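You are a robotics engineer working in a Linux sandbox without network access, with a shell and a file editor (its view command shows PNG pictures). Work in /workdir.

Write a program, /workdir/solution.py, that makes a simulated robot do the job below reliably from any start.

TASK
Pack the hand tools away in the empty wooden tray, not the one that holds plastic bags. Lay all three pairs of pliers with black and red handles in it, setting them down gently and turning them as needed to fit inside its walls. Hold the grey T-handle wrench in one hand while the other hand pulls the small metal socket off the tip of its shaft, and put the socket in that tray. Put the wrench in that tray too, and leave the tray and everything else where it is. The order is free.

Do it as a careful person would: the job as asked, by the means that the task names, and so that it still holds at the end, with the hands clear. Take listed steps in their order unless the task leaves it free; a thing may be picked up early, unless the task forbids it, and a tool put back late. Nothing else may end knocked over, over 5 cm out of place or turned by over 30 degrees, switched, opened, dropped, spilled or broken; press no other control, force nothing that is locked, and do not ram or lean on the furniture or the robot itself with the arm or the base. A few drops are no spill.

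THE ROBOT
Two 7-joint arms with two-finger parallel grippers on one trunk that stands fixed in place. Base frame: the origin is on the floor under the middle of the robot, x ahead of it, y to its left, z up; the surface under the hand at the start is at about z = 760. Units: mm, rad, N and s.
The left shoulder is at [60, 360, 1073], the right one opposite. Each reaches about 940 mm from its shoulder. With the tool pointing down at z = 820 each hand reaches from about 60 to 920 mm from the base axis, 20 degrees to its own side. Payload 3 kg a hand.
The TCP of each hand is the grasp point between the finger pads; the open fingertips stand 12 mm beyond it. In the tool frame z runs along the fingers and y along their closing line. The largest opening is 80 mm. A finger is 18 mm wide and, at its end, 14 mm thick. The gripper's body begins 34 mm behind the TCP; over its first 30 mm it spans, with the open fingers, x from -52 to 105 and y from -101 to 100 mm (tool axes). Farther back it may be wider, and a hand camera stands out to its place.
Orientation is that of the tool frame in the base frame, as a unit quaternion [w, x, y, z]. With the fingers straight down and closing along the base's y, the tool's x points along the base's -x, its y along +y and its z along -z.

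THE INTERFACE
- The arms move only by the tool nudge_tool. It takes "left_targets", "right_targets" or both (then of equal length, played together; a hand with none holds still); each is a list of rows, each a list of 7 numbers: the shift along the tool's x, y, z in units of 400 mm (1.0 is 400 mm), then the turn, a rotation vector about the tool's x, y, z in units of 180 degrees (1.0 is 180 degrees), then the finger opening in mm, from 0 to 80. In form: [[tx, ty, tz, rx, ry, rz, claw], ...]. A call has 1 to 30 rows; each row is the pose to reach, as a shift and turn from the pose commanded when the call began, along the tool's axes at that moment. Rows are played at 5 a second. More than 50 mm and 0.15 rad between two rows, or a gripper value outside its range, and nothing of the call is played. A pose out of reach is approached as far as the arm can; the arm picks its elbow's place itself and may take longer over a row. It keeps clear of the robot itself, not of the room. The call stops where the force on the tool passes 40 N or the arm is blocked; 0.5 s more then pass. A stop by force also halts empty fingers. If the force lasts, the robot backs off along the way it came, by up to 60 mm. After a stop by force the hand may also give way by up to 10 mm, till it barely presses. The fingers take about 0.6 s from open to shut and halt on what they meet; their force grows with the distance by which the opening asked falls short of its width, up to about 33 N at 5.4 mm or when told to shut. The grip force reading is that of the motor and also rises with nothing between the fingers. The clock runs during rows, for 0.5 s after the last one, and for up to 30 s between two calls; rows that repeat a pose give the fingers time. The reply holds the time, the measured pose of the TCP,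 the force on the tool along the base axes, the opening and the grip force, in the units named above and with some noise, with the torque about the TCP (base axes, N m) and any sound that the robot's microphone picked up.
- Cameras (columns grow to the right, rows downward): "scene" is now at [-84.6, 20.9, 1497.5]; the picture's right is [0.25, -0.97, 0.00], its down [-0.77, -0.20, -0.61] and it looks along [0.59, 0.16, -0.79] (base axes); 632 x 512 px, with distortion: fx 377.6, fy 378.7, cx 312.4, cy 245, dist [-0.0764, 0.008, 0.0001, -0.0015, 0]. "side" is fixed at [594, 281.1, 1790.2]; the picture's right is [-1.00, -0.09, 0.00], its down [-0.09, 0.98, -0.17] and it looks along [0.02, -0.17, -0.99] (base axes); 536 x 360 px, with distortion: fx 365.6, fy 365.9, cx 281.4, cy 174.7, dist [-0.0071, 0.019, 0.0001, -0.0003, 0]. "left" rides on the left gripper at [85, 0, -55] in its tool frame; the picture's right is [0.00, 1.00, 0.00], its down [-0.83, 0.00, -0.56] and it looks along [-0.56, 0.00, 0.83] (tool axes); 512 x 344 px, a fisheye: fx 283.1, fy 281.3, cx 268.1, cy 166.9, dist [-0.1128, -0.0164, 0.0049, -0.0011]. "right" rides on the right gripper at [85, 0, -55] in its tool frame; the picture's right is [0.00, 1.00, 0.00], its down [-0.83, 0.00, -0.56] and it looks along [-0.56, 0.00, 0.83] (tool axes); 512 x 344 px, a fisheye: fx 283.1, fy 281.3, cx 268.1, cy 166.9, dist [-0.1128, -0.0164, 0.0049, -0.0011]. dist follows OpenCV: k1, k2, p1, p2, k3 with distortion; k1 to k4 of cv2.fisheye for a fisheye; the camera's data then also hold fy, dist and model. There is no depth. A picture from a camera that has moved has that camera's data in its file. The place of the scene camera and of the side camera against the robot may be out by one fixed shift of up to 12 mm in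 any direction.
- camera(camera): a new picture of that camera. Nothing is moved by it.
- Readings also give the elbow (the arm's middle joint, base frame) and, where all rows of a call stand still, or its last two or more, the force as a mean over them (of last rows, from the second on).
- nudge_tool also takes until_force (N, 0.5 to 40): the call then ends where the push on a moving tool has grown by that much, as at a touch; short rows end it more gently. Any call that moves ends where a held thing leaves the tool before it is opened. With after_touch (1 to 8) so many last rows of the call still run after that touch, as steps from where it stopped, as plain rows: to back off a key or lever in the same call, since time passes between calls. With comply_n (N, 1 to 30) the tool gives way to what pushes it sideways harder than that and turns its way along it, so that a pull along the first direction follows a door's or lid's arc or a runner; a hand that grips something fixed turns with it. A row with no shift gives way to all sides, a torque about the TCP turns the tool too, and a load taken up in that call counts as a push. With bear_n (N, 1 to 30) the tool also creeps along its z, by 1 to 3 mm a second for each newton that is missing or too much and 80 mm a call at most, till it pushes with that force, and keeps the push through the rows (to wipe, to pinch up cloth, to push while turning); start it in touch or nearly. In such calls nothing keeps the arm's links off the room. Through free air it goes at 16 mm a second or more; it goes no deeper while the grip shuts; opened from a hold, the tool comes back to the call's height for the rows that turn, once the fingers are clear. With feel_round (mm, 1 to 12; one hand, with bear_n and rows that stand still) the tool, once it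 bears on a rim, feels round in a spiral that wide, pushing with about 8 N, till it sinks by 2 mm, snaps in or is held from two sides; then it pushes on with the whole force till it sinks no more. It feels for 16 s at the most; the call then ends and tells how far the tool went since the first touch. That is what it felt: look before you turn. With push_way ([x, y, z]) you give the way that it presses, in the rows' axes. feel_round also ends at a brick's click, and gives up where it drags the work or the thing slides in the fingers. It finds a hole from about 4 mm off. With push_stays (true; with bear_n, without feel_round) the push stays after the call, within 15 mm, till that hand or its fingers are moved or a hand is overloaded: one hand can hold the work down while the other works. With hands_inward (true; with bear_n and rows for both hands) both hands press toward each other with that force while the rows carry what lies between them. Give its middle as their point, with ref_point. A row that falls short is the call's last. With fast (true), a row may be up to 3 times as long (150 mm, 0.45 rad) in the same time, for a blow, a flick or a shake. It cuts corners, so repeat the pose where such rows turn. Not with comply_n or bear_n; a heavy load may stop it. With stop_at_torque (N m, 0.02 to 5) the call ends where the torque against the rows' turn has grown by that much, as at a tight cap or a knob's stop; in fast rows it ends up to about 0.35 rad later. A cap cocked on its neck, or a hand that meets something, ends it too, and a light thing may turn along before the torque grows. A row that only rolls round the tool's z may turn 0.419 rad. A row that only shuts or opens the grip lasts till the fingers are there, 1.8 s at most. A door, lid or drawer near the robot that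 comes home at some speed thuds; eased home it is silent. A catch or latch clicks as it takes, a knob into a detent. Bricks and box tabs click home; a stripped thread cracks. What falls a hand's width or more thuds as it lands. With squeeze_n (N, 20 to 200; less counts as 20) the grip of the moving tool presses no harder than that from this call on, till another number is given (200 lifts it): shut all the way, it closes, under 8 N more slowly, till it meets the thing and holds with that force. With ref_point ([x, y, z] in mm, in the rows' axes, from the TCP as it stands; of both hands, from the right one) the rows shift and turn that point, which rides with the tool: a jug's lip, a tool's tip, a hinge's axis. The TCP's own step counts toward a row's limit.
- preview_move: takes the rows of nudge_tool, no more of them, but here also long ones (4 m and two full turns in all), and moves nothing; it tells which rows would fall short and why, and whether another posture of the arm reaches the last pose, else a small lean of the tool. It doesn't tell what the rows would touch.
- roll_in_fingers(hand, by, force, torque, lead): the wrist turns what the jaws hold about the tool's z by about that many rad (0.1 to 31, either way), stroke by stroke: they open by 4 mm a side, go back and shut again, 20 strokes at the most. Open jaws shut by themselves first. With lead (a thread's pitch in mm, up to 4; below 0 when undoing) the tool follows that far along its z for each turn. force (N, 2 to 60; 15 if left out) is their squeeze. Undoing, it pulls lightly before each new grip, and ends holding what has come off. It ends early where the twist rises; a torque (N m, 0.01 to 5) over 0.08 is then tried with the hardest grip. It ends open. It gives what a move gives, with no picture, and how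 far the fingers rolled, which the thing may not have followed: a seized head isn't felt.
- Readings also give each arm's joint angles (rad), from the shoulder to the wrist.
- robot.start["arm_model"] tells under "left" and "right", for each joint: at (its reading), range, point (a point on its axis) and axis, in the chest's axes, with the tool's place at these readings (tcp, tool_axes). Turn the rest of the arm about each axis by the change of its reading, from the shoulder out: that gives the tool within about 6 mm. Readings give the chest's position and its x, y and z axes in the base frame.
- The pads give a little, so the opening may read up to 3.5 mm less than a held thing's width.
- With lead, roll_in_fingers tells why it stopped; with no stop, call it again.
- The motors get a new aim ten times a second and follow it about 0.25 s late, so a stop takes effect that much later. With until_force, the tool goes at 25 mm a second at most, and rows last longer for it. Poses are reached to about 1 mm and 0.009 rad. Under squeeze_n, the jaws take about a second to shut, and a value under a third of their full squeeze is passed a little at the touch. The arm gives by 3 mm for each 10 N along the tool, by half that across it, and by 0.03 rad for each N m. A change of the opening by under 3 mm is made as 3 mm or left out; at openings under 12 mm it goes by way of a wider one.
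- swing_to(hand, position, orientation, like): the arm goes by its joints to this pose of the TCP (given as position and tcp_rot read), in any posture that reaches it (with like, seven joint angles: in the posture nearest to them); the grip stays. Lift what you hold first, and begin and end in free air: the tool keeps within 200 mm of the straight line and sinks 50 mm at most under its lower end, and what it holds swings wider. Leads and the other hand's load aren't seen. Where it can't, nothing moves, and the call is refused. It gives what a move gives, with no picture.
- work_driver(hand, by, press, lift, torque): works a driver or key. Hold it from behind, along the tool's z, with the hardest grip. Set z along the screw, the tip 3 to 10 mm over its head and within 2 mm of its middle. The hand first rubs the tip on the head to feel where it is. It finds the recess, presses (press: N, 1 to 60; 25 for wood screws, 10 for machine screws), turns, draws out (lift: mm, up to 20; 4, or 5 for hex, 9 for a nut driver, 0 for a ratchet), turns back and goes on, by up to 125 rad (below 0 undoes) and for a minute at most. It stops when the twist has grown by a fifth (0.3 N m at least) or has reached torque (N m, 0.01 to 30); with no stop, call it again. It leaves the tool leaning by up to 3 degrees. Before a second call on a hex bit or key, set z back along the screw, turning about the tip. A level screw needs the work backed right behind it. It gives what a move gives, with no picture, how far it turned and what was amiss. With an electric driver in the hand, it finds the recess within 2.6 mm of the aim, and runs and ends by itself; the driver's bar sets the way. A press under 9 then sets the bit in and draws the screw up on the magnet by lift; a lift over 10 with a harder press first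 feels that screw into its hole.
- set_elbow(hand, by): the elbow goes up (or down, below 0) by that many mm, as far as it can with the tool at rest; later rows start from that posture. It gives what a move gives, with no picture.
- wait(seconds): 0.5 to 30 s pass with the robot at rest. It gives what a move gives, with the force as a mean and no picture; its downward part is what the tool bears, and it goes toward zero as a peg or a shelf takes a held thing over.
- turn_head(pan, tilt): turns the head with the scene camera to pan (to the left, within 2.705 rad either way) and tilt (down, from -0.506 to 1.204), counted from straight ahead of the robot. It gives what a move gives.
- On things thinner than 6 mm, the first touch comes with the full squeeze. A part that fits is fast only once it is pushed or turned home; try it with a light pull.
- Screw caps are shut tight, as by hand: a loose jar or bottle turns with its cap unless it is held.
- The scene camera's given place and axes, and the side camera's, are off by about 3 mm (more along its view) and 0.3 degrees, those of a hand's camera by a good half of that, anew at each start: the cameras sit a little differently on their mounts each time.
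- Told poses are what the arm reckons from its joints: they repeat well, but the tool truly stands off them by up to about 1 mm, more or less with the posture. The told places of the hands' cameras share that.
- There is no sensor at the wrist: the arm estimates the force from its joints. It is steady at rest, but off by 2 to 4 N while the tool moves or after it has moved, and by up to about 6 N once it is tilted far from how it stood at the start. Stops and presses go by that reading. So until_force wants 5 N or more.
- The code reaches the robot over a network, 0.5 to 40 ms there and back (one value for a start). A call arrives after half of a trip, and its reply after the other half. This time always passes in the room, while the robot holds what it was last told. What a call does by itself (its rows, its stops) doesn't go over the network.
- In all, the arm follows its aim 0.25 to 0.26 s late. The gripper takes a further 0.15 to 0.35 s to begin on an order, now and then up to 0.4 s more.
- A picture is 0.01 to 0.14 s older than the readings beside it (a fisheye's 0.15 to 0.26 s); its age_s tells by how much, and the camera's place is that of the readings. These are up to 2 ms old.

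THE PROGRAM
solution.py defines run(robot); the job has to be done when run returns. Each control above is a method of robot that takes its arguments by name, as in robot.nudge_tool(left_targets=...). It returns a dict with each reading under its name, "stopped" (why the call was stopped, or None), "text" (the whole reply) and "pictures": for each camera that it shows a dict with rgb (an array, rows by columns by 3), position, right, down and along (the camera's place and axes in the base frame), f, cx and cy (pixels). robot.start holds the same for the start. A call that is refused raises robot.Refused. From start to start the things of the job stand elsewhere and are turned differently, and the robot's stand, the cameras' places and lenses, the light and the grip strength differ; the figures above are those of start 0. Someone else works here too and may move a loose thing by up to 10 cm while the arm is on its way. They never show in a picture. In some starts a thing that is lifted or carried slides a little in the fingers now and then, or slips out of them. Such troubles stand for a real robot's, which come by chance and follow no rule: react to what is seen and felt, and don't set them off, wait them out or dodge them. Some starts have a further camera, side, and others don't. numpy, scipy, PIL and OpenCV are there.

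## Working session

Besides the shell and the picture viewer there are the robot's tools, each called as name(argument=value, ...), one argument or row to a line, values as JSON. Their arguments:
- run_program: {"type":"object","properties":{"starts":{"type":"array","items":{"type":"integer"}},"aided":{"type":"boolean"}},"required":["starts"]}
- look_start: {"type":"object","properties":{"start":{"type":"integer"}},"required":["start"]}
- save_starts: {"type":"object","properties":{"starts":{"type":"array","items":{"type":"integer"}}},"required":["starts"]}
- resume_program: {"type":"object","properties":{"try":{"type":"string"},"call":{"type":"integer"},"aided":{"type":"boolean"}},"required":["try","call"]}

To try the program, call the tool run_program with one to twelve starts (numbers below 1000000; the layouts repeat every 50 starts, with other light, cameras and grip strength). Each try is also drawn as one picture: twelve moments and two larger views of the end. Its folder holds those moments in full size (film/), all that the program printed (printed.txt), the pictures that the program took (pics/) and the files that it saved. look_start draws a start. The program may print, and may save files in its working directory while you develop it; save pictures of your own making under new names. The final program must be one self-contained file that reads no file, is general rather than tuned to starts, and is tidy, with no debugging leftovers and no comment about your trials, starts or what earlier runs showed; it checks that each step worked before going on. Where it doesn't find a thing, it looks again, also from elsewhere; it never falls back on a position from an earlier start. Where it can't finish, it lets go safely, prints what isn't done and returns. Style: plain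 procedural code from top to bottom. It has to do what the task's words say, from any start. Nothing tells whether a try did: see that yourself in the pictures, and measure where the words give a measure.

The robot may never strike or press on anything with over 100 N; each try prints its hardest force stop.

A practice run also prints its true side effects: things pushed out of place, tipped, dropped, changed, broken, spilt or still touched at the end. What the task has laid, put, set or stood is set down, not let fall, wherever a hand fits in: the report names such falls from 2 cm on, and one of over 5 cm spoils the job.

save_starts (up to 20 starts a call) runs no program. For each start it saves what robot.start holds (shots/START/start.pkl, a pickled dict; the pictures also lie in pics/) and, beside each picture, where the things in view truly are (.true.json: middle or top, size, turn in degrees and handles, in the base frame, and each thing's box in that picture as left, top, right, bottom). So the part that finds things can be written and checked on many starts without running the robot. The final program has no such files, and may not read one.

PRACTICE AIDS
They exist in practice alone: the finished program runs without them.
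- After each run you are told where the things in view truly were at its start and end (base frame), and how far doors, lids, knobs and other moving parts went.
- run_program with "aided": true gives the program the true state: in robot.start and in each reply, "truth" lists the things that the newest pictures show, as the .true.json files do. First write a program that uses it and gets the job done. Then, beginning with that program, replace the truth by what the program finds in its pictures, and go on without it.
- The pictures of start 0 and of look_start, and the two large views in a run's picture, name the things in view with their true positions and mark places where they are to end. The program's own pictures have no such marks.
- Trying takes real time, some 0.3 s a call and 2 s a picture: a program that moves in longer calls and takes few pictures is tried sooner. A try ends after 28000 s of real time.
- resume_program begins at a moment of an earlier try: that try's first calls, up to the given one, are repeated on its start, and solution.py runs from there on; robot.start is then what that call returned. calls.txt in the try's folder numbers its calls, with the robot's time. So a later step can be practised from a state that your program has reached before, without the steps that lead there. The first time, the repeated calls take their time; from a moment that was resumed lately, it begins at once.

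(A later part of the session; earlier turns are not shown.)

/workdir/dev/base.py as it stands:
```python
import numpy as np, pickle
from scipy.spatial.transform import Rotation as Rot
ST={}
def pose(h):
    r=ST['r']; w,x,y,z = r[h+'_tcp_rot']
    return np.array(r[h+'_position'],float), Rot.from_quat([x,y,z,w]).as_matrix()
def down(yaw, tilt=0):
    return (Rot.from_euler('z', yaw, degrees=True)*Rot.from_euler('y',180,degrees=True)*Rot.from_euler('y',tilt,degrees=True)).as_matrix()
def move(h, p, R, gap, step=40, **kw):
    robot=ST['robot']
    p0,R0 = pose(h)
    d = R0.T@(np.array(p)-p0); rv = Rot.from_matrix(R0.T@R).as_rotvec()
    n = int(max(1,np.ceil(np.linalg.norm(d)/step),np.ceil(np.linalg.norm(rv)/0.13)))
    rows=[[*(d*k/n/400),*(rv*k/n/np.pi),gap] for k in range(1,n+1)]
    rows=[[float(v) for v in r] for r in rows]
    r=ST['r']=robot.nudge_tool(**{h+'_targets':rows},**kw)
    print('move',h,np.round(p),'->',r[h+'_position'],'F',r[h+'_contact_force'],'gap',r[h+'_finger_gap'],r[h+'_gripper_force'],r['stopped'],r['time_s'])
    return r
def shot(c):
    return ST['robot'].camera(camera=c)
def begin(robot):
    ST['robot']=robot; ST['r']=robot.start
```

View /workdir/dev/v.png

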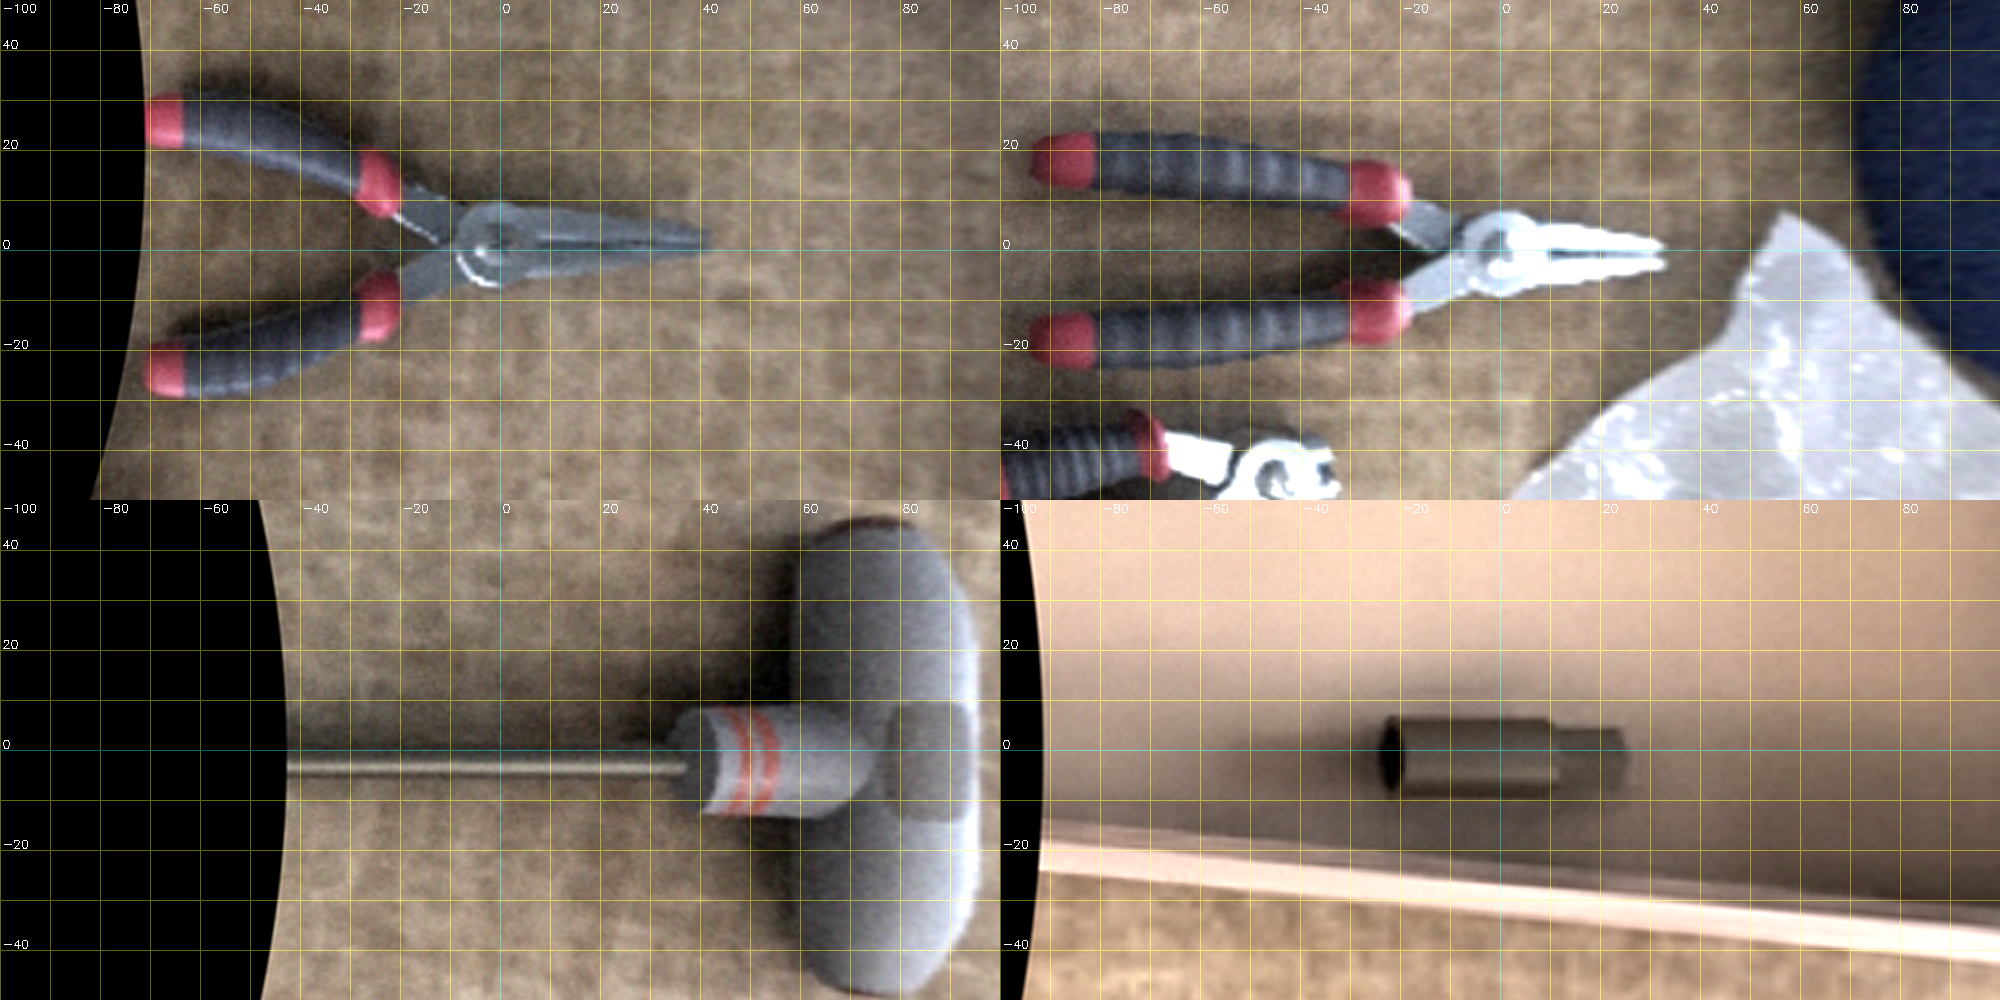

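```bash
cd /workdir; sed -i 's/    rows=\[\[\*(d/    n=min(n,30)\n    rows=[[*(d/' dev/base.py; cat >> dev/base.py <<'E'
def truth(c, names=None):
    r=shot(c); T={}
    for t in r['truth']:
        if any(k in t['name'] for k in ('pliers','wrench','socket','tray')):
            if 'top' in t: continue
            T[t['name']]=t
            if names and any(t['name'].startswith(n) for n in names): print('   ',t['name'],t['centre'],t.get('yaw'),t.get('tilt'),t.get('foot_top_z'),t.get('pivot'),t.get('now'),t.get('axis'))
    return T
def u(a): return np.array([np.cos(np.radians(a)),np.sin(np.radians(a)),0])
E
sed -i "s/^    print('move'/    if ST.get('v',1) or r['stopped']: print('move'/" dev/base.py
cat dev/base.py > solution.py; cat >> solution.py <<'E'
def rel(name,tag):
    T=truth('right'); p,R=pose('right'); r=ST['r']
    if name not in T or name+' handle' not in T: print(tag,'not seen'); return
    h=T[name+' handle']
    print('  ',tag,'pivot in tool',np.round(R.T@(np.array(h['pivot'])-p)),'axis',np.round(R.T@h['axis'],2),'yaw',round(T[name]['yaw']-np.degrees(np.arctan2(-R[1,0],-R[0,0]))),'open',h['now'],'gap',r['right_finger_gap'],'F',r['right_contact_force'])
def run(robot):
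    begin(robot); ST['v']=0
    ax=u(10); neck=np.array([561,33,774.])+ax*48
    move('right',neck+[0,0,90],down(10),36)
    move('right',neck,down(10),36,step=20); move('right',neck,down(10),0)
    move('right',neck+[0,0,50],down(10),0); move('right',[600,90,824],down(0),0); move('right',[600,90,774],down(0),0,step=20); move('right',[600,90,774],down(0),40)
    move('right',[600,90,880],down(0),40)
    L,F,S='long-nose pliers','flat-nose pliers','small end pliers'
    at={L:[630,-30],F:[630,-30],S:[600,-60]}
    dest={L:[620,200],F:[520,200],S:[700,100]}
    for name,x,gap in ((L,-58,72),(L,0,34),(L,-52,72),(L,-20,56),(S,-35,44),(S,-25,44),(S,-2,34),(F,-45,58),(F,-24,54),(F,-60,60),(F,0,34)):
        print(name,x)
        move('right',at[name]+[880],down(0),80); T=truth('right',[name])
        pv=np.array(T[name+' handle']['pivot']); yaw=T[name]['yaw']
        g=pv+u(yaw)*x+[0,0,7]
        move('right',g+[0,0,50],down(yaw),gap)
        move('right',g,down(yaw),gap,step=15); rel(name,'down'); move('right',g,down(yaw),0); rel(name,'shut')
        move('right',g+[0,0,70],down(yaw),0,step=25); rel(name,'lift')
        move('right',[600,0,860],down(yaw+60),0,step=49)
        d=np.array(dest[name]+[0])+u(0)*(x+30)
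        move('right',d+[0,0,860],down(0),0,step=49); rel(name,'carried')
        move('right',d+[0,0,790],down(0),0,step=20)
        move('right',d+[0,0,768],down(0),0,step=2,until_force=6); p,_=pose('right')
        move('right',p,down(0),gap); move('right',p+[0,0,80],down(0),gap)
        at[name]=dest[name]
E
```

```text
(no output)
```

run_program(
  starts=[15],
  aided=true,
)

```text
start 15: the program ran to its end; ended at 196 s after 184 calls; force stops 5, the hardest at 50 N; side effects: none; picture: runs/007_start15/film.png
truly, at the start (base frame, mm): long-nose pliers middle [644.0, -40.0, 782.0], turned -5.0 degrees; large wooden tray top [682.0, 368.0, 764.0], turned -98.0 degrees; flat-nose pliers middle [645.0, -29.0, 767.0], turned 0.0 degrees; small end pliers middle [607.0, -74.0, 767.0], turned 11.0 degrees; t-handle wrench middle [561.0, 33.0, 772.0], turned -80.0 degrees; large wooden tray middle [682.0, 368.0, 785.0], turned -98.0 degrees; small end pliers handle middle [598.0, -62.0, 767.0], turned to 0.0 degrees (shut 0.0, open 32.0); long-nose pliers handle middle [627.0, -13.0, 782.0], turned to -0.0 degrees (shut 0.0, open 32.0); empty plastic bag middle [703.0, -117.0, 764.0], its own corners [[737.0, -13.0, 766.0], [613.0, -174.0, 766.0], [676.0, -220.0, 760.0], [795.0, -68.0, 769.0]], 91% lying open; flat-nose pliers handle middle [628.0, -9.0, 767.0], turned to 0.0 degrees (shut 0.0, open 32.0); rag middle [705.0, -259.0, 769.0], its own corners [[725.0, -288.0, 774.0], [653.0, -224.0, 773.0], [719.0, -318.0, 782.0], [770.0, -239.0, 761.0]], 40% lying open; steel rule middle [629.0, -304.0, 760.0], turned -117.0 degrees; nut socket middle [451.0, 12.0, 769.0], turned -80.0 degrees; electric guitar middle [385.0, -457.0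, 812.0], turned -118.0 degrees; cross-head screwdriver middle [688.0, -364.0, 770.0], turned -8.0 degrees; drill direction switch middle [747.0, -430.0, 928.0], slid to -4.0 (shut -4.0, open 4.0)
truly, at the end (base frame, mm): long-nose pliers middle [628.0, 223.0, 767.0], turned -5.0 degrees; large wooden tray top [682.0, 368.0, 764.0], turned -98.0 degrees; flat-nose pliers middle [516.0, 192.0, 767.0], turned 0.0 degrees; small end pliers middle [597.0, -76.0, 767.0], turned 18.0 degrees; t-handle wrench middle [553.0, 90.0, 772.0], turned -90.0 degrees; large wooden tray middle [682.0, 368.0, 785.0], turned -98.0 degrees; flat-nose pliers handle middle [500.0, 212.0, 767.0], turned to -0.0 degrees (shut 0.0, open 32.0); long-nose pliers handle middle [613.0, 253.0, 767.0], turned to 4.8 degrees (shut 0.0, open 32.0); fretboard balm tin lid middle [410.0, 170.0, 780.0], turned -90.0 degrees; fretboard balm tin middle [410.0, 170.0, 771.0], turned -90.0 degrees; nut socket middle [441.0, 89.0, 769.0], turned -90.0 degrees; buffing pad middle [410.0, 280.0, 775.0], turned -80.0 degrees; guitar pick middle [334.0, 72.0, 761.0], turned -10.0 degrees; wax tin lid middle [290.0, 270.0, 780.0], turned -90.0 degrees; small end pliers handle middle [587.0, -66.0, 767.0], turned to 0.0 degrees (shut 0.0, open 32.0); wax tin middle [290.0, 270.0, 771.0], turned -90.0 degrees
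truly, parts that move: small end pliers handle turns from 0 (shut) to 32 (open) degrees: 0 at the start, 0 to 32 on the way, 0 at the end; long-nose pliers handle turns from 0 (shut) to 32 (open) degrees: -0 at the start, -0 to 31.9 on the way, 4.8 at the end; flat-nose pliers handle turns from 0 (shut) to 32 (open) degrees: 0 at the start, 0 to 1.6 on the way, -0 at the end; drill direction switch slides from -4 (shut) to 4 (open) mm: -4 at the start, -4 to -4 on the way, -4 at the end
  -1.   7.] axis [-0.  0.  1.] yaw -1 open -0.0 gap 36.7 F [1.2, 0.3, -0.3]
move right [520. 198. 844.] -> [520.9, 197.3, 843.5] F [0.9, 0.4, -0.8] gap 0.0 25.5 stopped in row 3 (right hand): the held thing left the tool; the commanded pose is now the measured one 152.3
   lift pivot in tool [-34.  -4.  76.] axis [-0. -0.  1.] yaw -1 open 0.0 gap 0.0 F [0.9, 0.4, -0.8]
   carried pivot in tool [-28.  -6.  91.] axis [0.   0.01 1.  ] yaw -4 open 0.0 gap 0.0 F [1.7, -1.3, 0.1]
move right [526. 200. 768.] -> [525.8, 200.6, 786.9] F [0.6, -1.0, 2.4] gap 0.0 25.6 stopped in row 4 (right hand): the force on the tool changed by as much as was asked; the commanded pose now lies on the row's line, as far along as the tool got 159.3
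flat-nose pliers -60
    flat-nose pliers [526.0, 186.0, 767.0] -3.0 0 [760.0, 775.0] None None None
    flat-nose pliers handle [511.0, 208.0, 767.0] None None None [555.0, 193.0, 767.0] 0.7 [0.0, 0.0, -1.0]
   down pivot in tool [-60.  -1.   7.] axis [ 0. -0.  1.] yaw 0 open 0.7 gap 59.8 F [1.2, -0.5, -1.3]
   shut pivot in tool [-60.  -1.   7.] axis [-0.01  0.    1.  ] yaw 0 open -0.0 gap 43.9 F [-0.2, -0.3, 3.2]
   lift pivot in tool [-60.   0.   6.] axis [-0.01  0.    1.  ] yaw 0 open -0.0 gap 43.9 F [1.2, 0.5, -1.2]
   carried pivot in tool [-60.  -1.   7.] axis [-0.01 -0.    1.  ] yaw 0 open -0.0 gap 43.9 F [1.5, -0.3, -1.3]
move right [490. 200. 768.] -> [490.5, 200.0, 774.1] F [0.3, -0.5, 0.9] gap 43.9 33.3 stopped in row 11 (right hand): the force on the tool changed by as much as was asked; the commanded pose now lies on the row's line, as far along as the tool got 176.3
flat-nose pliers 0
    flat-nose pliers [522.0, 192.0, 767.0] 0.0 0 [760.0, 775.0] None None None
    flat-nose pliers handle [505.0, 212.0, 767.0] None None None [551.0, 199.0, 767.0] 0.0 [0.0, 0.0, -1.0]
   down pivot in tool [0. 0. 8.] axis [-0. -0.  1.] yaw 0 open 0.0 gap 34.0 F [0.6, 0.3, 0.1]
   shut pivot in tool [ 1. -1.  7.] axis [-0.   -0.01  1.  ] yaw 1 open -0.0 gap 15.6 F [2.8, 0.0, 1.4]
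   lift pivot in tool [ 3. -0.  6.] axis [-0.06 -0.01  1.  ] yaw 0 open -0.0 gap 15.6 F [2.2, 0.3, -0.9]
   carried pivot in tool [ 4. -1.  6.] axis [-0.08 -0.01  1.  ] yaw 0 open -0.0 gap 15.3 F [1.1, -0.6, -0.3]
move right [550. 200. 768.] -> [549.5, 199.7, 773.6] F [1.1, -1.1, 2.5] gap 15.3 34.1 stopped in row 11 (right hand): the force on the tool changed by as much as was asked; the commanded pose now lies on the row's line, as far along as the tool got 193.6
```

```bash
cd /workdir; d=$(ls -d runs/* | tail -1); cut -c1-150 $d/printed.txt | sed 's/None//g; s/  */ /g' | grep -v handle
```

```text
long-nose pliers -58
 long-nose pliers [644.0, -41.0, 782.0] -5.0 0 [775.0, 789.0] 
 down pivot in tool [-58. 0. 7.] axis [0. 0. 1.] yaw 0 open 0.0 gap 72.1 F [0.6, -0.8, -0.1]
 shut pivot in tool [-58. -0. 7.] axis [0. 0. 1.] yaw 1 open -0.0 gap 59.8 F [0.4, -0.8, -0.1]
 lift pivot in tool [-58. -0. 7.] axis [0. 0. 1.] yaw 1 open -0.0 gap 59.8 F [1.2, -0.3, -0.7]
 carried pivot in tool [-59. 0. 8.] axis [0. 0. 1.] yaw 1 open -0.0 gap 59.8 F [0.3, -0.8, -0.7]
move right [592. 200. 768.] -> [592.4, 199.6, 774.4] F [0.6, -0.8, 2.2] gap 59.8 33.7 stopped in row 10 (right hand): the force on the tool changed by
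long-nose pliers 0
 long-nose pliers [638.0, 188.0, 767.0] 1.0 0 [760.0, 775.0] 
 down pivot in tool [-9. 2. 60.] axis [-0. -0. 1.] yaw 0 open 0.0 gap 33.7 F [1.6, -0.2, 0.9]
 shut pivot in tool [-10. 2. 52.] axis [-0. -0. 1.] yaw 0 open 0.0 gap 0.0 F [2.4, -0.8, 0.6]
 lift pivot in tool [-8. 3. 57.] axis [0. 0. 1.] yaw 0 open 0.0 gap 0.0 F [1.6, -0.7, -0.4]
 carried pivot in tool [-4. 8. 93.] axis [-0. 0. 1.] yaw -1 open 0.0 gap 0.0 F [1.4, -0.7, -1.0]
long-nose pliers -52
 long-nose pliers [638.0, 188.0, 767.0] 1.0 0 [760.0, 775.0] 
 down pivot in tool [-52. -0. 6.] axis [ 0. -0. 1.] yaw 0 open 0.0 gap 72.1 F [0.6, -0.9, 0.8]
 shut pivot in tool [-52. -1. 6.] axis [-0. 0. 1.] yaw 1 open -0.0 gap 58.1 F [0.7, -0.6, -0.2]
 lift pivot in tool [-52. -1. 7.] axis [-0. -0. 1.] yaw 0 open -0.0 gap 58.1 F [-0.1, 0.2, -2.3]
 carried pivot in tool [-52. -1. 7.] axis [-0. 0. 1.] yaw 0 open -0.0 gap 58.1 F [1.0, -1.0, -0.8]
move right [598. 200. 790.] -> [598.3, 199.7, 810.9] F [2.7, 0.0, -0.8] gap 23.1 0.1 stopped in row 3 (right hand): the held thing left the tool; the 
move right [598. 200. 768.] -> [598.6, 200.5, 784.1] F [2.2, -0.1, 1.3] gap 0.0 26.1 stopped in row 17 (right hand): the force on the tool changed by 
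long-nose pliers -20
 long-nose pliers [636.0, 187.0, 767.0] 16.0 0 [760.0, 775.0] 
 down pivot in tool [-19. -0. 20.] axis [ 0.12 -0.09 0.99] yaw 0 open 31.9 gap 55.4 F [-3.6, -5.6, 22.6]
move right [627. 195. 774.] -> [629.5, 198.5, 786.2] F [1.4, -0.2, 3.3] gap 54.7 0.0 stopped in row 1 (right hand): the force on the tool passed its l
 shut pivot in tool [-16. 7. 19.] axis [ 0.01 -0.03 1. ] yaw -36 open 0.6 gap 54.7 F [1.4, -0.2, 3.3]
 lift pivot in tool [-19. 10. 77.] axis [0. 0. 1.] yaw -35 open 0.4 gap 0.0 F [0.4, 0.1, 0.1]
 carried pivot in tool [-11. 11. 93.] axis [0.01 0. 1. ] yaw -18 open 0.4 gap 0.0 F [2.1, -1.8, -0.1]
move right [630. 200. 768.] -> [630.3, 200.2, 783.6] F [0.9, -0.3, 1.5] gap 0.0 26.7 stopped in row 6 (right hand): the force on the tool changed by a
small end pliers -35
 small end pliers [607.0, -74.0, 767.0] 11.0 0 [760.0, 775.0] 
 down pivot in tool [-31. -2. 19.] axis [ 0.01 -0.03 1. ] yaw 0 open 0.0 gap 43.9 F [-0.2, 0.4, 24.4]
move right [595. -72. 774.] -> [599.2, -68.1, 786.7] F [2.1, -1.6, -0.7] gap 43.9 0.1 stopped in row 1 (right hand): the force on the tool passed its 
 shut pivot in tool [-25. 2. 20.] axis [ 0. -0.01 1. ] yaw 13 open 32.0 gap 43.9 F [2.1, -1.6, -0.7]
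 lift pivot in tool [-30. 8. 77.] axis [0. 0.01 1. ] yaw 13 open 31.6 gap 0.0 F [2.4, 0.2, -1.9]
 carried pivot in tool [ 73. -158. 93.] axis [ 0. -0. 1.] yaw 24 open 31.6 gap 0.0 F [-0.4, -1.2, -0.1]
move right [695. 100. 768.] -> [694.9, 99.3, 772.3] F [1.3, -0.2, 3.5] gap 0.0 26.6 stopped in row 11 (right hand): the force on the tool changed by a
small end pliers -25
 small end pliers [603.0, -71.0, 767.0] 24.0 0 [760.0, 775.0] 
 down pivot in tool [-24. -1. 19.] axis [ 0.02 -0.04 1. ] yaw 0 open 31.6 gap 43.9 F [-7.5, -5.3, 26.1]
move right [599. -67. 774.] -> [600.7, -60.6, 786.6] F [2.0, -0.9, 1.8] gap 38.1 2.1 stopped in row 1 (right hand): the force on the tool passed its l
 shut pivot in tool [-22. -0. 20.] axis [ 0.02 -0.03 1. ] yaw -32 open 0.2 gap 38.1 F [2.0, -0.9, 1.8]
 lift pivot in tool [-26. 8. 77.] axis [0. 0. 1.] yaw -31 open 0.0 gap 0.0 F [2.0, -0.3, -0.4]
 carried pivot in tool [ 83. -152. 93.] axis [-0. -0.01 1. ] yaw -7 open 0.0 gap 0.0 F [1.1, -0.6, 0.1]
move right [705. 100. 768.] -> [705.2, 99.7, 772.4] F [0.8, -0.8, 1.0] gap 0.0 26.4 stopped in row 12 (right hand): the force on the tool changed by a
small end pliers -2
 small end pliers [598.0, -52.0, 767.0] -7.0 0 [760.0, 775.0] 
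move right [619. -51. 774.] -> [619.2, -51.1, 786.8] F [0.3, -0.6, 1.7] gap 34.0 0.0 stopped in row 4 (right hand): the force on the tool passed its l
 down pivot in tool [-2. 0. 20.] axis [-0. -0. 1.] yaw 0 open 0.0 gap 34.0 F [0.3, -0.6, 1.7]
 shut pivot in tool [ 2. -20. 19.] axis [ 0.01 -0.01 1. ] yaw -5 open 0.0 gap 0.0 F [2.0, 0.2, 20.7]
 lift pivot in tool [ -5. -15. 64.] axis [-0.01 0.01 1. ] yaw -4 open 0.0 gap 0.0 F [0.3, 0.0, -2.1]
 carried pivot in tool [ 110. -163. 93.] axis [-0. 0. 1.] yaw -12 open 0.0 gap 0.0 F [1.2, -0.2, -0.2]
flat-nose pliers -45
 flat-nose pliers [644.0, -44.0, 767.0] -15.0 0 [760.0, 775.0] 
 down pivot in tool [-44. -0. 15.] axis [0.01 0.01 1. ] yaw 0 open 1.4 gap 58.5 F [-1.4, -2.4, 18.5]
move right [631. -32. 774.] -> [633.4, -32.3, 781.3] F [1.8, 0.1, 0.5] gap 41.8 33.8 stopped in row 1 (right hand): the force on the tool passed its l
 shut pivot in tool [-42. -7. 13.] axis [-0. 0.01 1. ] yaw -6 open -0.0 gap 41.8 F [1.8, 0.1, 0.5]
 lift pivot in tool [-42. -6. 14.] axis [-0.01 0.02 1. ] yaw -6 open -0.0 gap 41.8 F [1.9, 0.7, -2.9]
 carried pivot in tool [-42. -7. 14.] axis [-0. 0.02 1. ] yaw -6 open -0.0 gap 41.8 F [3.1, -0.4, -1.5]
move right [505. 200. 768.] -> [505.4, 199.8, 782.8] F [1.0, -0.3, 1.1] gap 40.8 30.7 stopped in row 7 (right hand): the force on the tool changed by 
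flat-nose pliers -24
 flat-nose pliers [515.0, 191.0, 767.0] -2.0 0 [760.0, 775.0] 
 down pivot in tool [-24. 0. 7.] axis [0. 0. 1.] yaw 0 open 0.0 gap 53.7 F [0.6, -0.4, 1.1]
 shut pivot in tool [-24. -1. 7.] axis [-0. 0. 1.] yaw -1 open -0.0 gap 36.7 F [1.2, 0.3, -0.3]
move right [520. 198. 844.] -> [520.9, 197.3, 843.5] F [0.9, 0.4, -0.8] gap 0.0 25.5 stopped in row 3 (right hand): the held thing left the tool; the 
 lift pivot in tool [-34. -4. 76.] axis [-0. -0. 1.] yaw -1 open 0.0 gap 0.0 F [0.9, 0.4, -0.8]
 carried pivot in tool [-28. -6. 91.] axis [0. 0.01 1. ] yaw -4 open 0.0 gap 0.0 F [1.7, -1.3, 0.1]
move right [526. 200. 768.] -> [525.8, 200.6, 786.9] F [0.6, -1.0, 2.4] gap 0.0 25.6 stopped in row 4 (right hand): the force on the tool changed by a
flat-nose pliers -60
 flat-nose pliers [526.0, 186.0, 767.0] -3.0 0 [760.0, 775.0] 
 down pivot in tool [-60. -1. 7.] axis [ 0. -0. 1.] yaw 0 open 0.7 gap 59.8 F [1.2, -0.5, -1.3]
 shut pivot in tool [-60. -1. 7.] axis [-0.01 0. 1. ] yaw 0 open -0.0 gap 43.9 F [-0.2, -0.3, 3.2]
 lift pivot in tool [-60. 0. 6.] axis [-0.01 0. 1. ] yaw 0 open -0.0 gap 43.9 F [1.2, 0.5, -1.2]
 carried pivot in tool [-60. -1. 7.] axis [-0.01 -0. 1. ] yaw 0 open -0.0 gap 43.9 F [1.5, -0.3, -1.3]
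move right [490. 200. 768.] -> [490.5, 200.0, 774.1] F [0.3, -0.5, 0.9] gap 43.9 33.3 stopped in row 11 (right hand): the force on the tool changed by
flat-nose pliers 0
 flat-nose pliers [522.0, 192.0, 767.0] 0.0 0 [760.0, 775.0] 
 down pivot in tool [0. 0. 8.] axis [-0. -0. 1.] yaw 0 open 0.0 gap 34.0 F [0.6, 0.3, 0.1]
 shut pivot in tool [ 1. -1. 7.] axis [-0. -0.01 1. ] yaw 1 open -0.0 gap 15.6 F [2.8, 0.0, 1.4]
 lift pivot in tool [ 3. -0. 6.] axis [-0.06 -0.01 1. ] yaw 0 open -0.0 gap 15.6 F [2.2, 0.3, -0.9]
 carried pivot in tool [ 4. -1. 6.] axis [-0.08 -0.01 1. ] yaw 0 open -0.0 gap 15.3 F [1.1, -0.6, -0.3]
move right [550. 200. 768.] -> [549.5, 199.7, 773.6] F [1.1, -1.1, 2.5] gap 15.3 34.1 stopped in row 11 (right hand): the force on the tool changed by
```

```bash
cd /workdir
sed -i "s/print(/log(/g" dev/base.py; cat >> dev/base.py <<'E'
def log(*a):
    print(*a,file=open('log.txt','a'))
DATA=[]
def shot(c):
    r=ST['robot'].camera(camera=c)
    DATA.append((c,r['pictures'][c],r.get('truth'),{k:v for k,v in ST['r'].items() if k.startswith(c)}))
    pickle.dump(DATA,open('pics.pkl','wb'))
    return r
E
cat dev/base.py > solution.py; cat >> solution.py <<'E'
def rel(name,tag):
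    T=truth('right'); p,R=pose('right'); r=ST['r']
    if name not in T or name+' handle' not in T: log(tag,'not seen'); return
    h=T[name+' handle']
    log('  ',tag,np.round(R.T@(np.array(h['pivot'])-p)),np.round(R.T@h['axis'],2),'yaw',round(T[name]['yaw']-np.degrees(np.arctan2(-R[1,0],-R[0,0]))),'open',h['now'],'gap',r['right_finger_gap'],'Fz',r['right_contact_force'][2])
def run(robot):
    begin(robot); ST['v']=0
    move('left',[520,300,1020],down(0),80); shot('left')
    move('right',[520,-100,1000],down(0),80); T=truth('right')
    o=np.array(T['flat-nose pliers']['centre'])*[1,1,0]-[645,-29,0]
    tr=truth('left')['large wooden tray']['centre']
    move('left',[min(tr[0],800),tr[1],930],down(0),80); shot('left')
    move('left',[450,420,1050],down(0),80)
    move('right',o+[560,0,900],down(0),80); T=truth('right')
    L,F,S='long-nose pliers','flat-nose pliers','small end pliers'
    at={L:o+[630,-30,0],F:o+[630,-30,0],S:o+[600,-60,0]}
    dest={L:o+[440,80,0],F:o+[610,85,0],S:o+[620,-30,0]}
    W=T['t-handle wrench']; ax=u(W['yaw']+90); neck=np.array(W['centre'])+ax*48+[0,0,2]; yaw=W['yaw']+90
    move('right',neck+[0,0,60],down(yaw),36); shot('right')
    for name,x,y,gap in ((L,-56,0,72),(F,-22,0,46),(S,-45,0,46),(F,-22,0,46),(F,-62,17,22),(F,2,0,30),(S,0,0,30),(S,-25,0,44),(L,2,0,30)):
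        log(name,x,y)
        move('right',at[name]+[0,0,870],down(0),80); T=truth('right')
        pv=np.array(T[name+' handle']['pivot']); yaw=T[name]['yaw']
        g=pv+u(yaw)*x+u(yaw+90)*y+[0,0,7]
        move('right',g+[0,0,30],down(yaw),gap)
        r=move('right',g,down(yaw),gap,step=5,until_force=8); move('right',g,down(yaw),0); rel(name,'shut')
        move('right',g+[0,0,70],down(yaw),0,step=25)
        move('right',g+[-30,0,70],down(yaw+60),0,step=49)
        d=dest[name]+u(0)*(x+30)+u(90)*y
        move('right',d+[0,0,845],down(0),0,step=49); rel(name,'carried')
        move('right',d+[0,0,790],down(0),0,step=20)
        if ST['r']['right_finger_gap']>3:
            move('right',d+[0,0,768],down(0),0,step=2,until_force=6)
        p,_=pose('right')
        move('right',p,down(0),gap); move('right',p+[0,0,80],down(0),gap)
        at[name]=dest[name]
E
```

```text
(no output)
```

run_program(
  starts=[1,16,46],
  aided=true,
)

```text
start 1: the program ran to its end; ended at 148 s after 133 calls; force stops 2, the hardest at 40 N; side effects: small end pliers was let fall 2 cm into its place; picture: runs/008_start1/film.png
truly, at the start (base frame, mm): long-nose pliers middle [644.0, -140.0, 782.0], turned -5.0 degrees; large wooden tray top [741.0, 280.0, 764.0], turned 17.0 degrees; flat-nose pliers middle [645.0, -129.0, 767.0], turned 0.0 degrees; small end pliers middle [607.0, -174.0, 767.0], turned 11.0 degrees; t-handle wrench middle [561.0, -67.0, 772.0], turned -80.0 degrees; large wooden tray middle [741.0, 280.0, 785.0], turned 17.0 degrees; long-nose pliers handle middle [627.0, -113.0, 782.0], turned to -0.0 degrees (shut 0.0, open 32.0); empty plastic bag middle [703.0, -217.0, 764.0], its own corners [[737.0, -113.0, 766.0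], [613.0, -274.0, 766.0], [676.0, -320.0, 760.0], [795.0, -168.0, 769.0]], 91% lying open; small end pliers handle middle [598.0, -162.0, 767.0], turned to 0.0 degrees (shut 0.0, open 32.0); flat-nose pliers handle middle [628.0, -109.0, 767.0], turned to 0.0 degrees (shut 0.0, open 32.0); bottle cap middle [861.0, -449.0, 864.0], turned -90.0 degrees; rag middle [705.0, -359.0, 769.0], its own corners [[725.0, -388.0, 774.0], [653.0, -324.0, 773.0], [719.0, -418.0, 782.0], [770.0, -339.0, 761.0]], 40% lying open; drill direction switch middle [747.0, -530.0, 928.0], slid to -4.0 (shut -4.0, open 4.0); drill clutch ring middle [801.0, -533.0, 958.0], turned to 0.0 degrees (shut 0.0, open 180.0); bagged spare bridge middle [850.0, -249.0, 775.0]; masking tape roll middle [816.0, -100.0, 772.0], turned -90.0 degrees
truly, at the end (base frame, mm): long-nose pliers middle [427.0, -22.0, 767.0], turned -22.0 degrees; large wooden tray top [741.0, 280.0, 764.0], turned 17.0 degrees; flat-nose pliers middle [613.0, -24.0, 767.0], turned -1.0 degrees; small end pliers middle [623.0, -146.0, 767.0], turned -25.0 degrees; t-handle wrench middle [570.0, -84.0, 772.0], turned -88.0 degrees; large wooden tray middle [741.0, 280.0, 785.0], turned 17.0 degrees; long-nose pliers handle middle [419.0, 9.0, 767.0], turned to 0.2 degrees (shut 0.0, open 32.0); nut socket middle [457.0, -88.0, 769.0], turned -88.0 degrees; fretboard balm tin lid middle [410.0, 74.0, 780.0], turned -90.0 degrees; fretboard balm tin middle [410.0, 74.0, 771.0], turned -90.0 degrees; flat-nose pliers handle middle [597.0, -3.0, 767.0], turned to -0.0 degrees (shut 0.0, open 32.0); guitar pick middle [334.0, -28.0, 761.0], turned -10.0 degrees; guitar pick middle [291.0, -22.0, 761.0], turned -50.0 degrees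; small end pliers handle middle [622.0, -131.0, 767.0], turned to 0.0 degrees (shut 0.0, open 32.0); buffing pad middle [410.0, 180.0, 775.0], turned -80.0 degrees; waxing pad middle [280.0, 70.0, 775.0], turned -80.0 degrees
truly, parts that move: long-nose pliers handle turns from 0 (shut) to 32 (open) degrees: -0 at the start, -0 to 0.2 on the way, 0.2 at the end; small end pliers handle turns from 0 (shut) to 32 (open) degrees: 0 at the start, 0 to 0 on the way, 0 at the end; flat-nose pliers handle turns from 0 (shut) to 32 (open) degrees: 0 at the start, 0 to 4.8 on the way, -0 at the end; drill direction switch slides from -4 (shut) to 4 (open) mm: -4 at the start, -4 to -4 on the way, -4 at the end; drill clutch ring turns from 0 (shut) to 180 (open) degrees: 0 at the start, 0 to 0 on the way, 0 at the end; bridge volume shaft turns from 0 (shut) to 300 (open) degrees: 0 at the start, 0 to 0 on the way, 0 at the end; neck volume shaft turns from 0 (shut) to 300 (open) degrees: 0 at the start, 0 to 0 on the way, 0 at the end

start 16: the program ran to its end; ended at 146 s after 133 calls; force stops 2, the hardest at 40 N; side effects: flat-nose pliers was let fall 4 cm into its place; picture: runs/008_start16/film.png
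truly, at the start (base frame, mm): long-nose pliers middle [694.0, -90.0, 782.0], turned -5.0 degrees; large wooden tray top [637.0, 339.0, 764.0], turned 164.0 degrees; flat-nose pliers middle [695.0, -79.0, 767.0], turned 0.0 degrees; small end pliers middle [657.0, -124.0, 767.0], turned 11.0 degrees; t-handle wrench middle [611.0, -17.0, 772.0], turned -80.0 degrees; large wooden tray middle [637.0, 339.0, 785.0], turned 164.0 degrees; long-nose pliers handle middle [677.0, -63.0, 782.0], turned to -0.0 degrees (shut 0.0, open 32.0); small end pliers handle middle [648.0, -112.0, 767.0], turned to 0.0 degrees (shut 0.0, open 32.0); flat-nose pliers handle middle [678.0, -59.0, 767.0], turned to 0.0 degrees (shut 0.0, open 32.0); empty plastic bag middle [753.0, -167.0, 764.0], its own corners [[787.0, -63.0, 766.0], [663.0, -224.0, 766.0], [726.0, -270.0, 760.0], [845.0, -118.0, 769.0]], 91% lying open; buffing pad middle [460.0, 230.0, 775.0], turned -80.0 degrees; rag middle [755.0, -309.0, 769.0], its own corners [[775.0, -338.0, 774.0], [703.0, -274.0, 773.0], [769.0, -368.0, 782.0], [820.0, -289.0, 761.0]], 40% lying open; fretboard balm tin lid middle [460.0, 120.0, 780.0], turned -90.0 degrees; nut socket middle [501.0, -38.0, 769.0], turned -80.0 degrees; bottle cap middle [911.0, -399.0, 864.0], turned -90.0 degrees; steel rule middle [679.0, -354.0, 760.0], turned -117.0 degrees
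truly, at the end (base frame, mm): long-nose pliers middle [506.0, 18.0, 767.0], turned 0.0 degrees; large wooden tray top [637.0, 339.0, 764.0], turned 164.0 degrees; flat-nose pliers middle [720.0, -102.0, 767.0], turned -65.0 degrees; small end pliers middle [660.0, -95.0, 775.0], turned 4.0 degrees; t-handle wrench middle [606.0, -49.0, 772.0], turned -85.0 degrees; large wooden tray middle [637.0, 339.0, 785.0], turned 164.0 degrees; long-nose pliers handle middle [487.0, 44.0, 767.0], turned to 0.0 degrees (shut 0.0, open 32.0); nut socket middle [494.0, -59.0, 769.0], turned -85.0 degrees; fretboard balm tin lid middle [460.0, 125.0, 780.0], turned -90.0 degrees; fretboard balm tin middle [460.0, 125.0, 771.0], turned -90.0 degrees; guitar pick middle [384.0, 22.0, 761.0], turned -10.0 degrees; small end pliers handle middle [652.0, -83.0, 781.0], turned to -0.0 degrees (shut 0.0, open 32.0); guitar pick middle [341.0, 28.0, 761.0], turned -50.0 degrees; buffing pad middle [460.0, 230.0, 775.0], turned -80.0 degrees; waxing pad middle [330.0, 120.0, 775.0], turned -80.0 degrees; flat-nose pliers handle middle [687.0, -105.0, 768.0], turned to 15.1 degrees (shut 0.0, open 32.0)
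truly, parts that move: long-nose pliers handle turns from 0 (shut) to 32 (open) degrees: -0 at the start, -0 to -0 on the way, 0 at the end; small end pliers handle turns from 0 (shut) to 32 (open) degrees: 0 at the start, 0 to 0 on the way, -0 at the end; flat-nose pliers handle turns from 0 (shut) to 32 (open) degrees: 0 at the start, 0 to 15.1 on the way, 15.1 at the end; bridge volume shaft turns from 0 (shut) to 300 (open) degrees: 0 at the start, 0 to 0 on the way, 0 at the end; neck volume shaft turns from 0 (shut) to 300 (open) degrees: 0 at the start, 0 to 0 on the way, 0 at the end; bridge tone shaft turns from 0 (shut) to 300 (open) degrees: 0 at the start, 0 to 0 on the way, 0 at the end; pickup switch turns from -20 (shut) to 20 (open) degrees: -0 at the start, -0 to -0 on the way, -0 at the end; neck tone shaft turns from 0 (shut) to 300 (open) degrees: 0 at the start, 0 to 0 on the way, 0 at the end

start 46: the program ran to its end; ended at 155 s after 134 calls; force stops 3, the hardest at 40 N; side effects: none; picture: runs/008_start46/film.png
truly, at the start (base frame, mm): long-nose pliers middle [644.0, -40.0, 782.0], turned -5.0 degrees; large wooden tray top [682.0, 301.0, 764.0], turned 177.0 degrees; flat-nose pliers middle [645.0, -29.0, 767.0], turned 0.0 degrees; small end pliers middle [607.0, -74.0, 767.0], turned 11.0 degrees; t-handle wrench middle [561.0, 33.0, 772.0], turned -80.0 degrees; large wooden tray middle [682.0, 301.0, 785.0], turned 177.0 degrees; buffing pad middle [410.0, 280.0, 775.0], turned -80.0 degrees; fretboard balm tin lid middle [410.0, 170.0, 780.0], turned -90.0 degrees; fretboard balm tin middle [410.0, 170.0, 771.0], turned -90.0 degrees; wax tin lid middle [290.0, 270.0, 780.0], turned -90.0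 degrees; wax tin middle [290.0, 270.0, 771.0], turned -90.0 degrees; waxing pad middle [280.0, 170.0, 775.0], turned -80.0 degrees; neck volume shaft middle [316.0, -157.0, 815.0], turned to 0.0 degrees (shut 0.0, open 300.0); bridge volume shaft middle [313.0, -118.0, 813.0], turned to 0.0 degrees (shut 0.0, open 300.0); electric guitar middle [385.0, -457.0, 812.0], turned -118.0 degrees; small end pliers handle middle [598.0, -62.0, 767.0], turned to 0.0 degrees (shut 0.0, open 32.0)
truly, at the end (base frame, mm): long-nose pliers middle [456.0, 68.0, 767.0], turned -1.0 degrees; large wooden tray top [682.0, 301.0, 764.0], turned 177.0 degrees; flat-nose pliers middle [608.0, 77.0, 767.0], turned -1.0 degrees; small end pliers middle [597.0, -64.0, 767.0], turned -39.0 degrees; t-handle wrench middle [549.0, -13.0, 772.0], turned -91.0 degrees; large wooden tray middle [682.0, 301.0, 785.0], turned 177.0 degrees; long-nose pliers handle middle [438.0, 95.0, 767.0], turned to 0.0 degrees (shut 0.0, open 32.0); nut socket middle [436.0, -13.0, 769.0], turned -91.0 degrees; fretboard balm tin lid middle [410.0, 175.0, 780.0], turned -90.0 degrees; fretboard balm tin middle [410.0, 175.0, 771.0], turned -90.0 degrees; flat-nose pliers handle middle [593.0, 98.0, 767.0], turned to 0.0 degrees (shut 0.0, open 32.0); guitar pick middle [334.0, 72.0, 761.0], turned -10.0 degrees; small end pliers handle middle [601.0, -49.0, 767.0], turned to 0.0 degrees (shut 0.0, open 32.0); guitar pick middle [291.0, 78.0, 761.0], turned -50.0 degrees; buffing pad middle [410.0, 280.0, 775.0], turned -80.0 degrees; waxing pad middle [280.0, 170.0, 775.0], turned -80.0 degrees
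truly, parts that move: neck volume shaft turns from 0 (shut) to 300 (open) degrees: 0 at the start, 0 to 0 on the way, 0 at the end; bridge volume shaft turns from 0 (shut) to 300 (open) degrees: 0 at the start, 0 to 0 on the way, 0 at the end; small end pliers handle turns from 0 (shut) to 32 (open) degrees: 0 at the start, 0 to 0 on the way, 0 at the end; pickup switch turns from -20 (shut) to 20 (open) degrees: -0 at the start, -0 to -0 on the way, -0 at the end; long-nose pliers handle turns from 0 (shut) to 32 (open) degrees: -0 at the start, -0 to -0 on the way, 0 at the end; flat-nose pliers handle turns from 0 (shut) to 32 (open) degrees: 0 at the start, 0 to 3.4 on the way, 0 at the end
```

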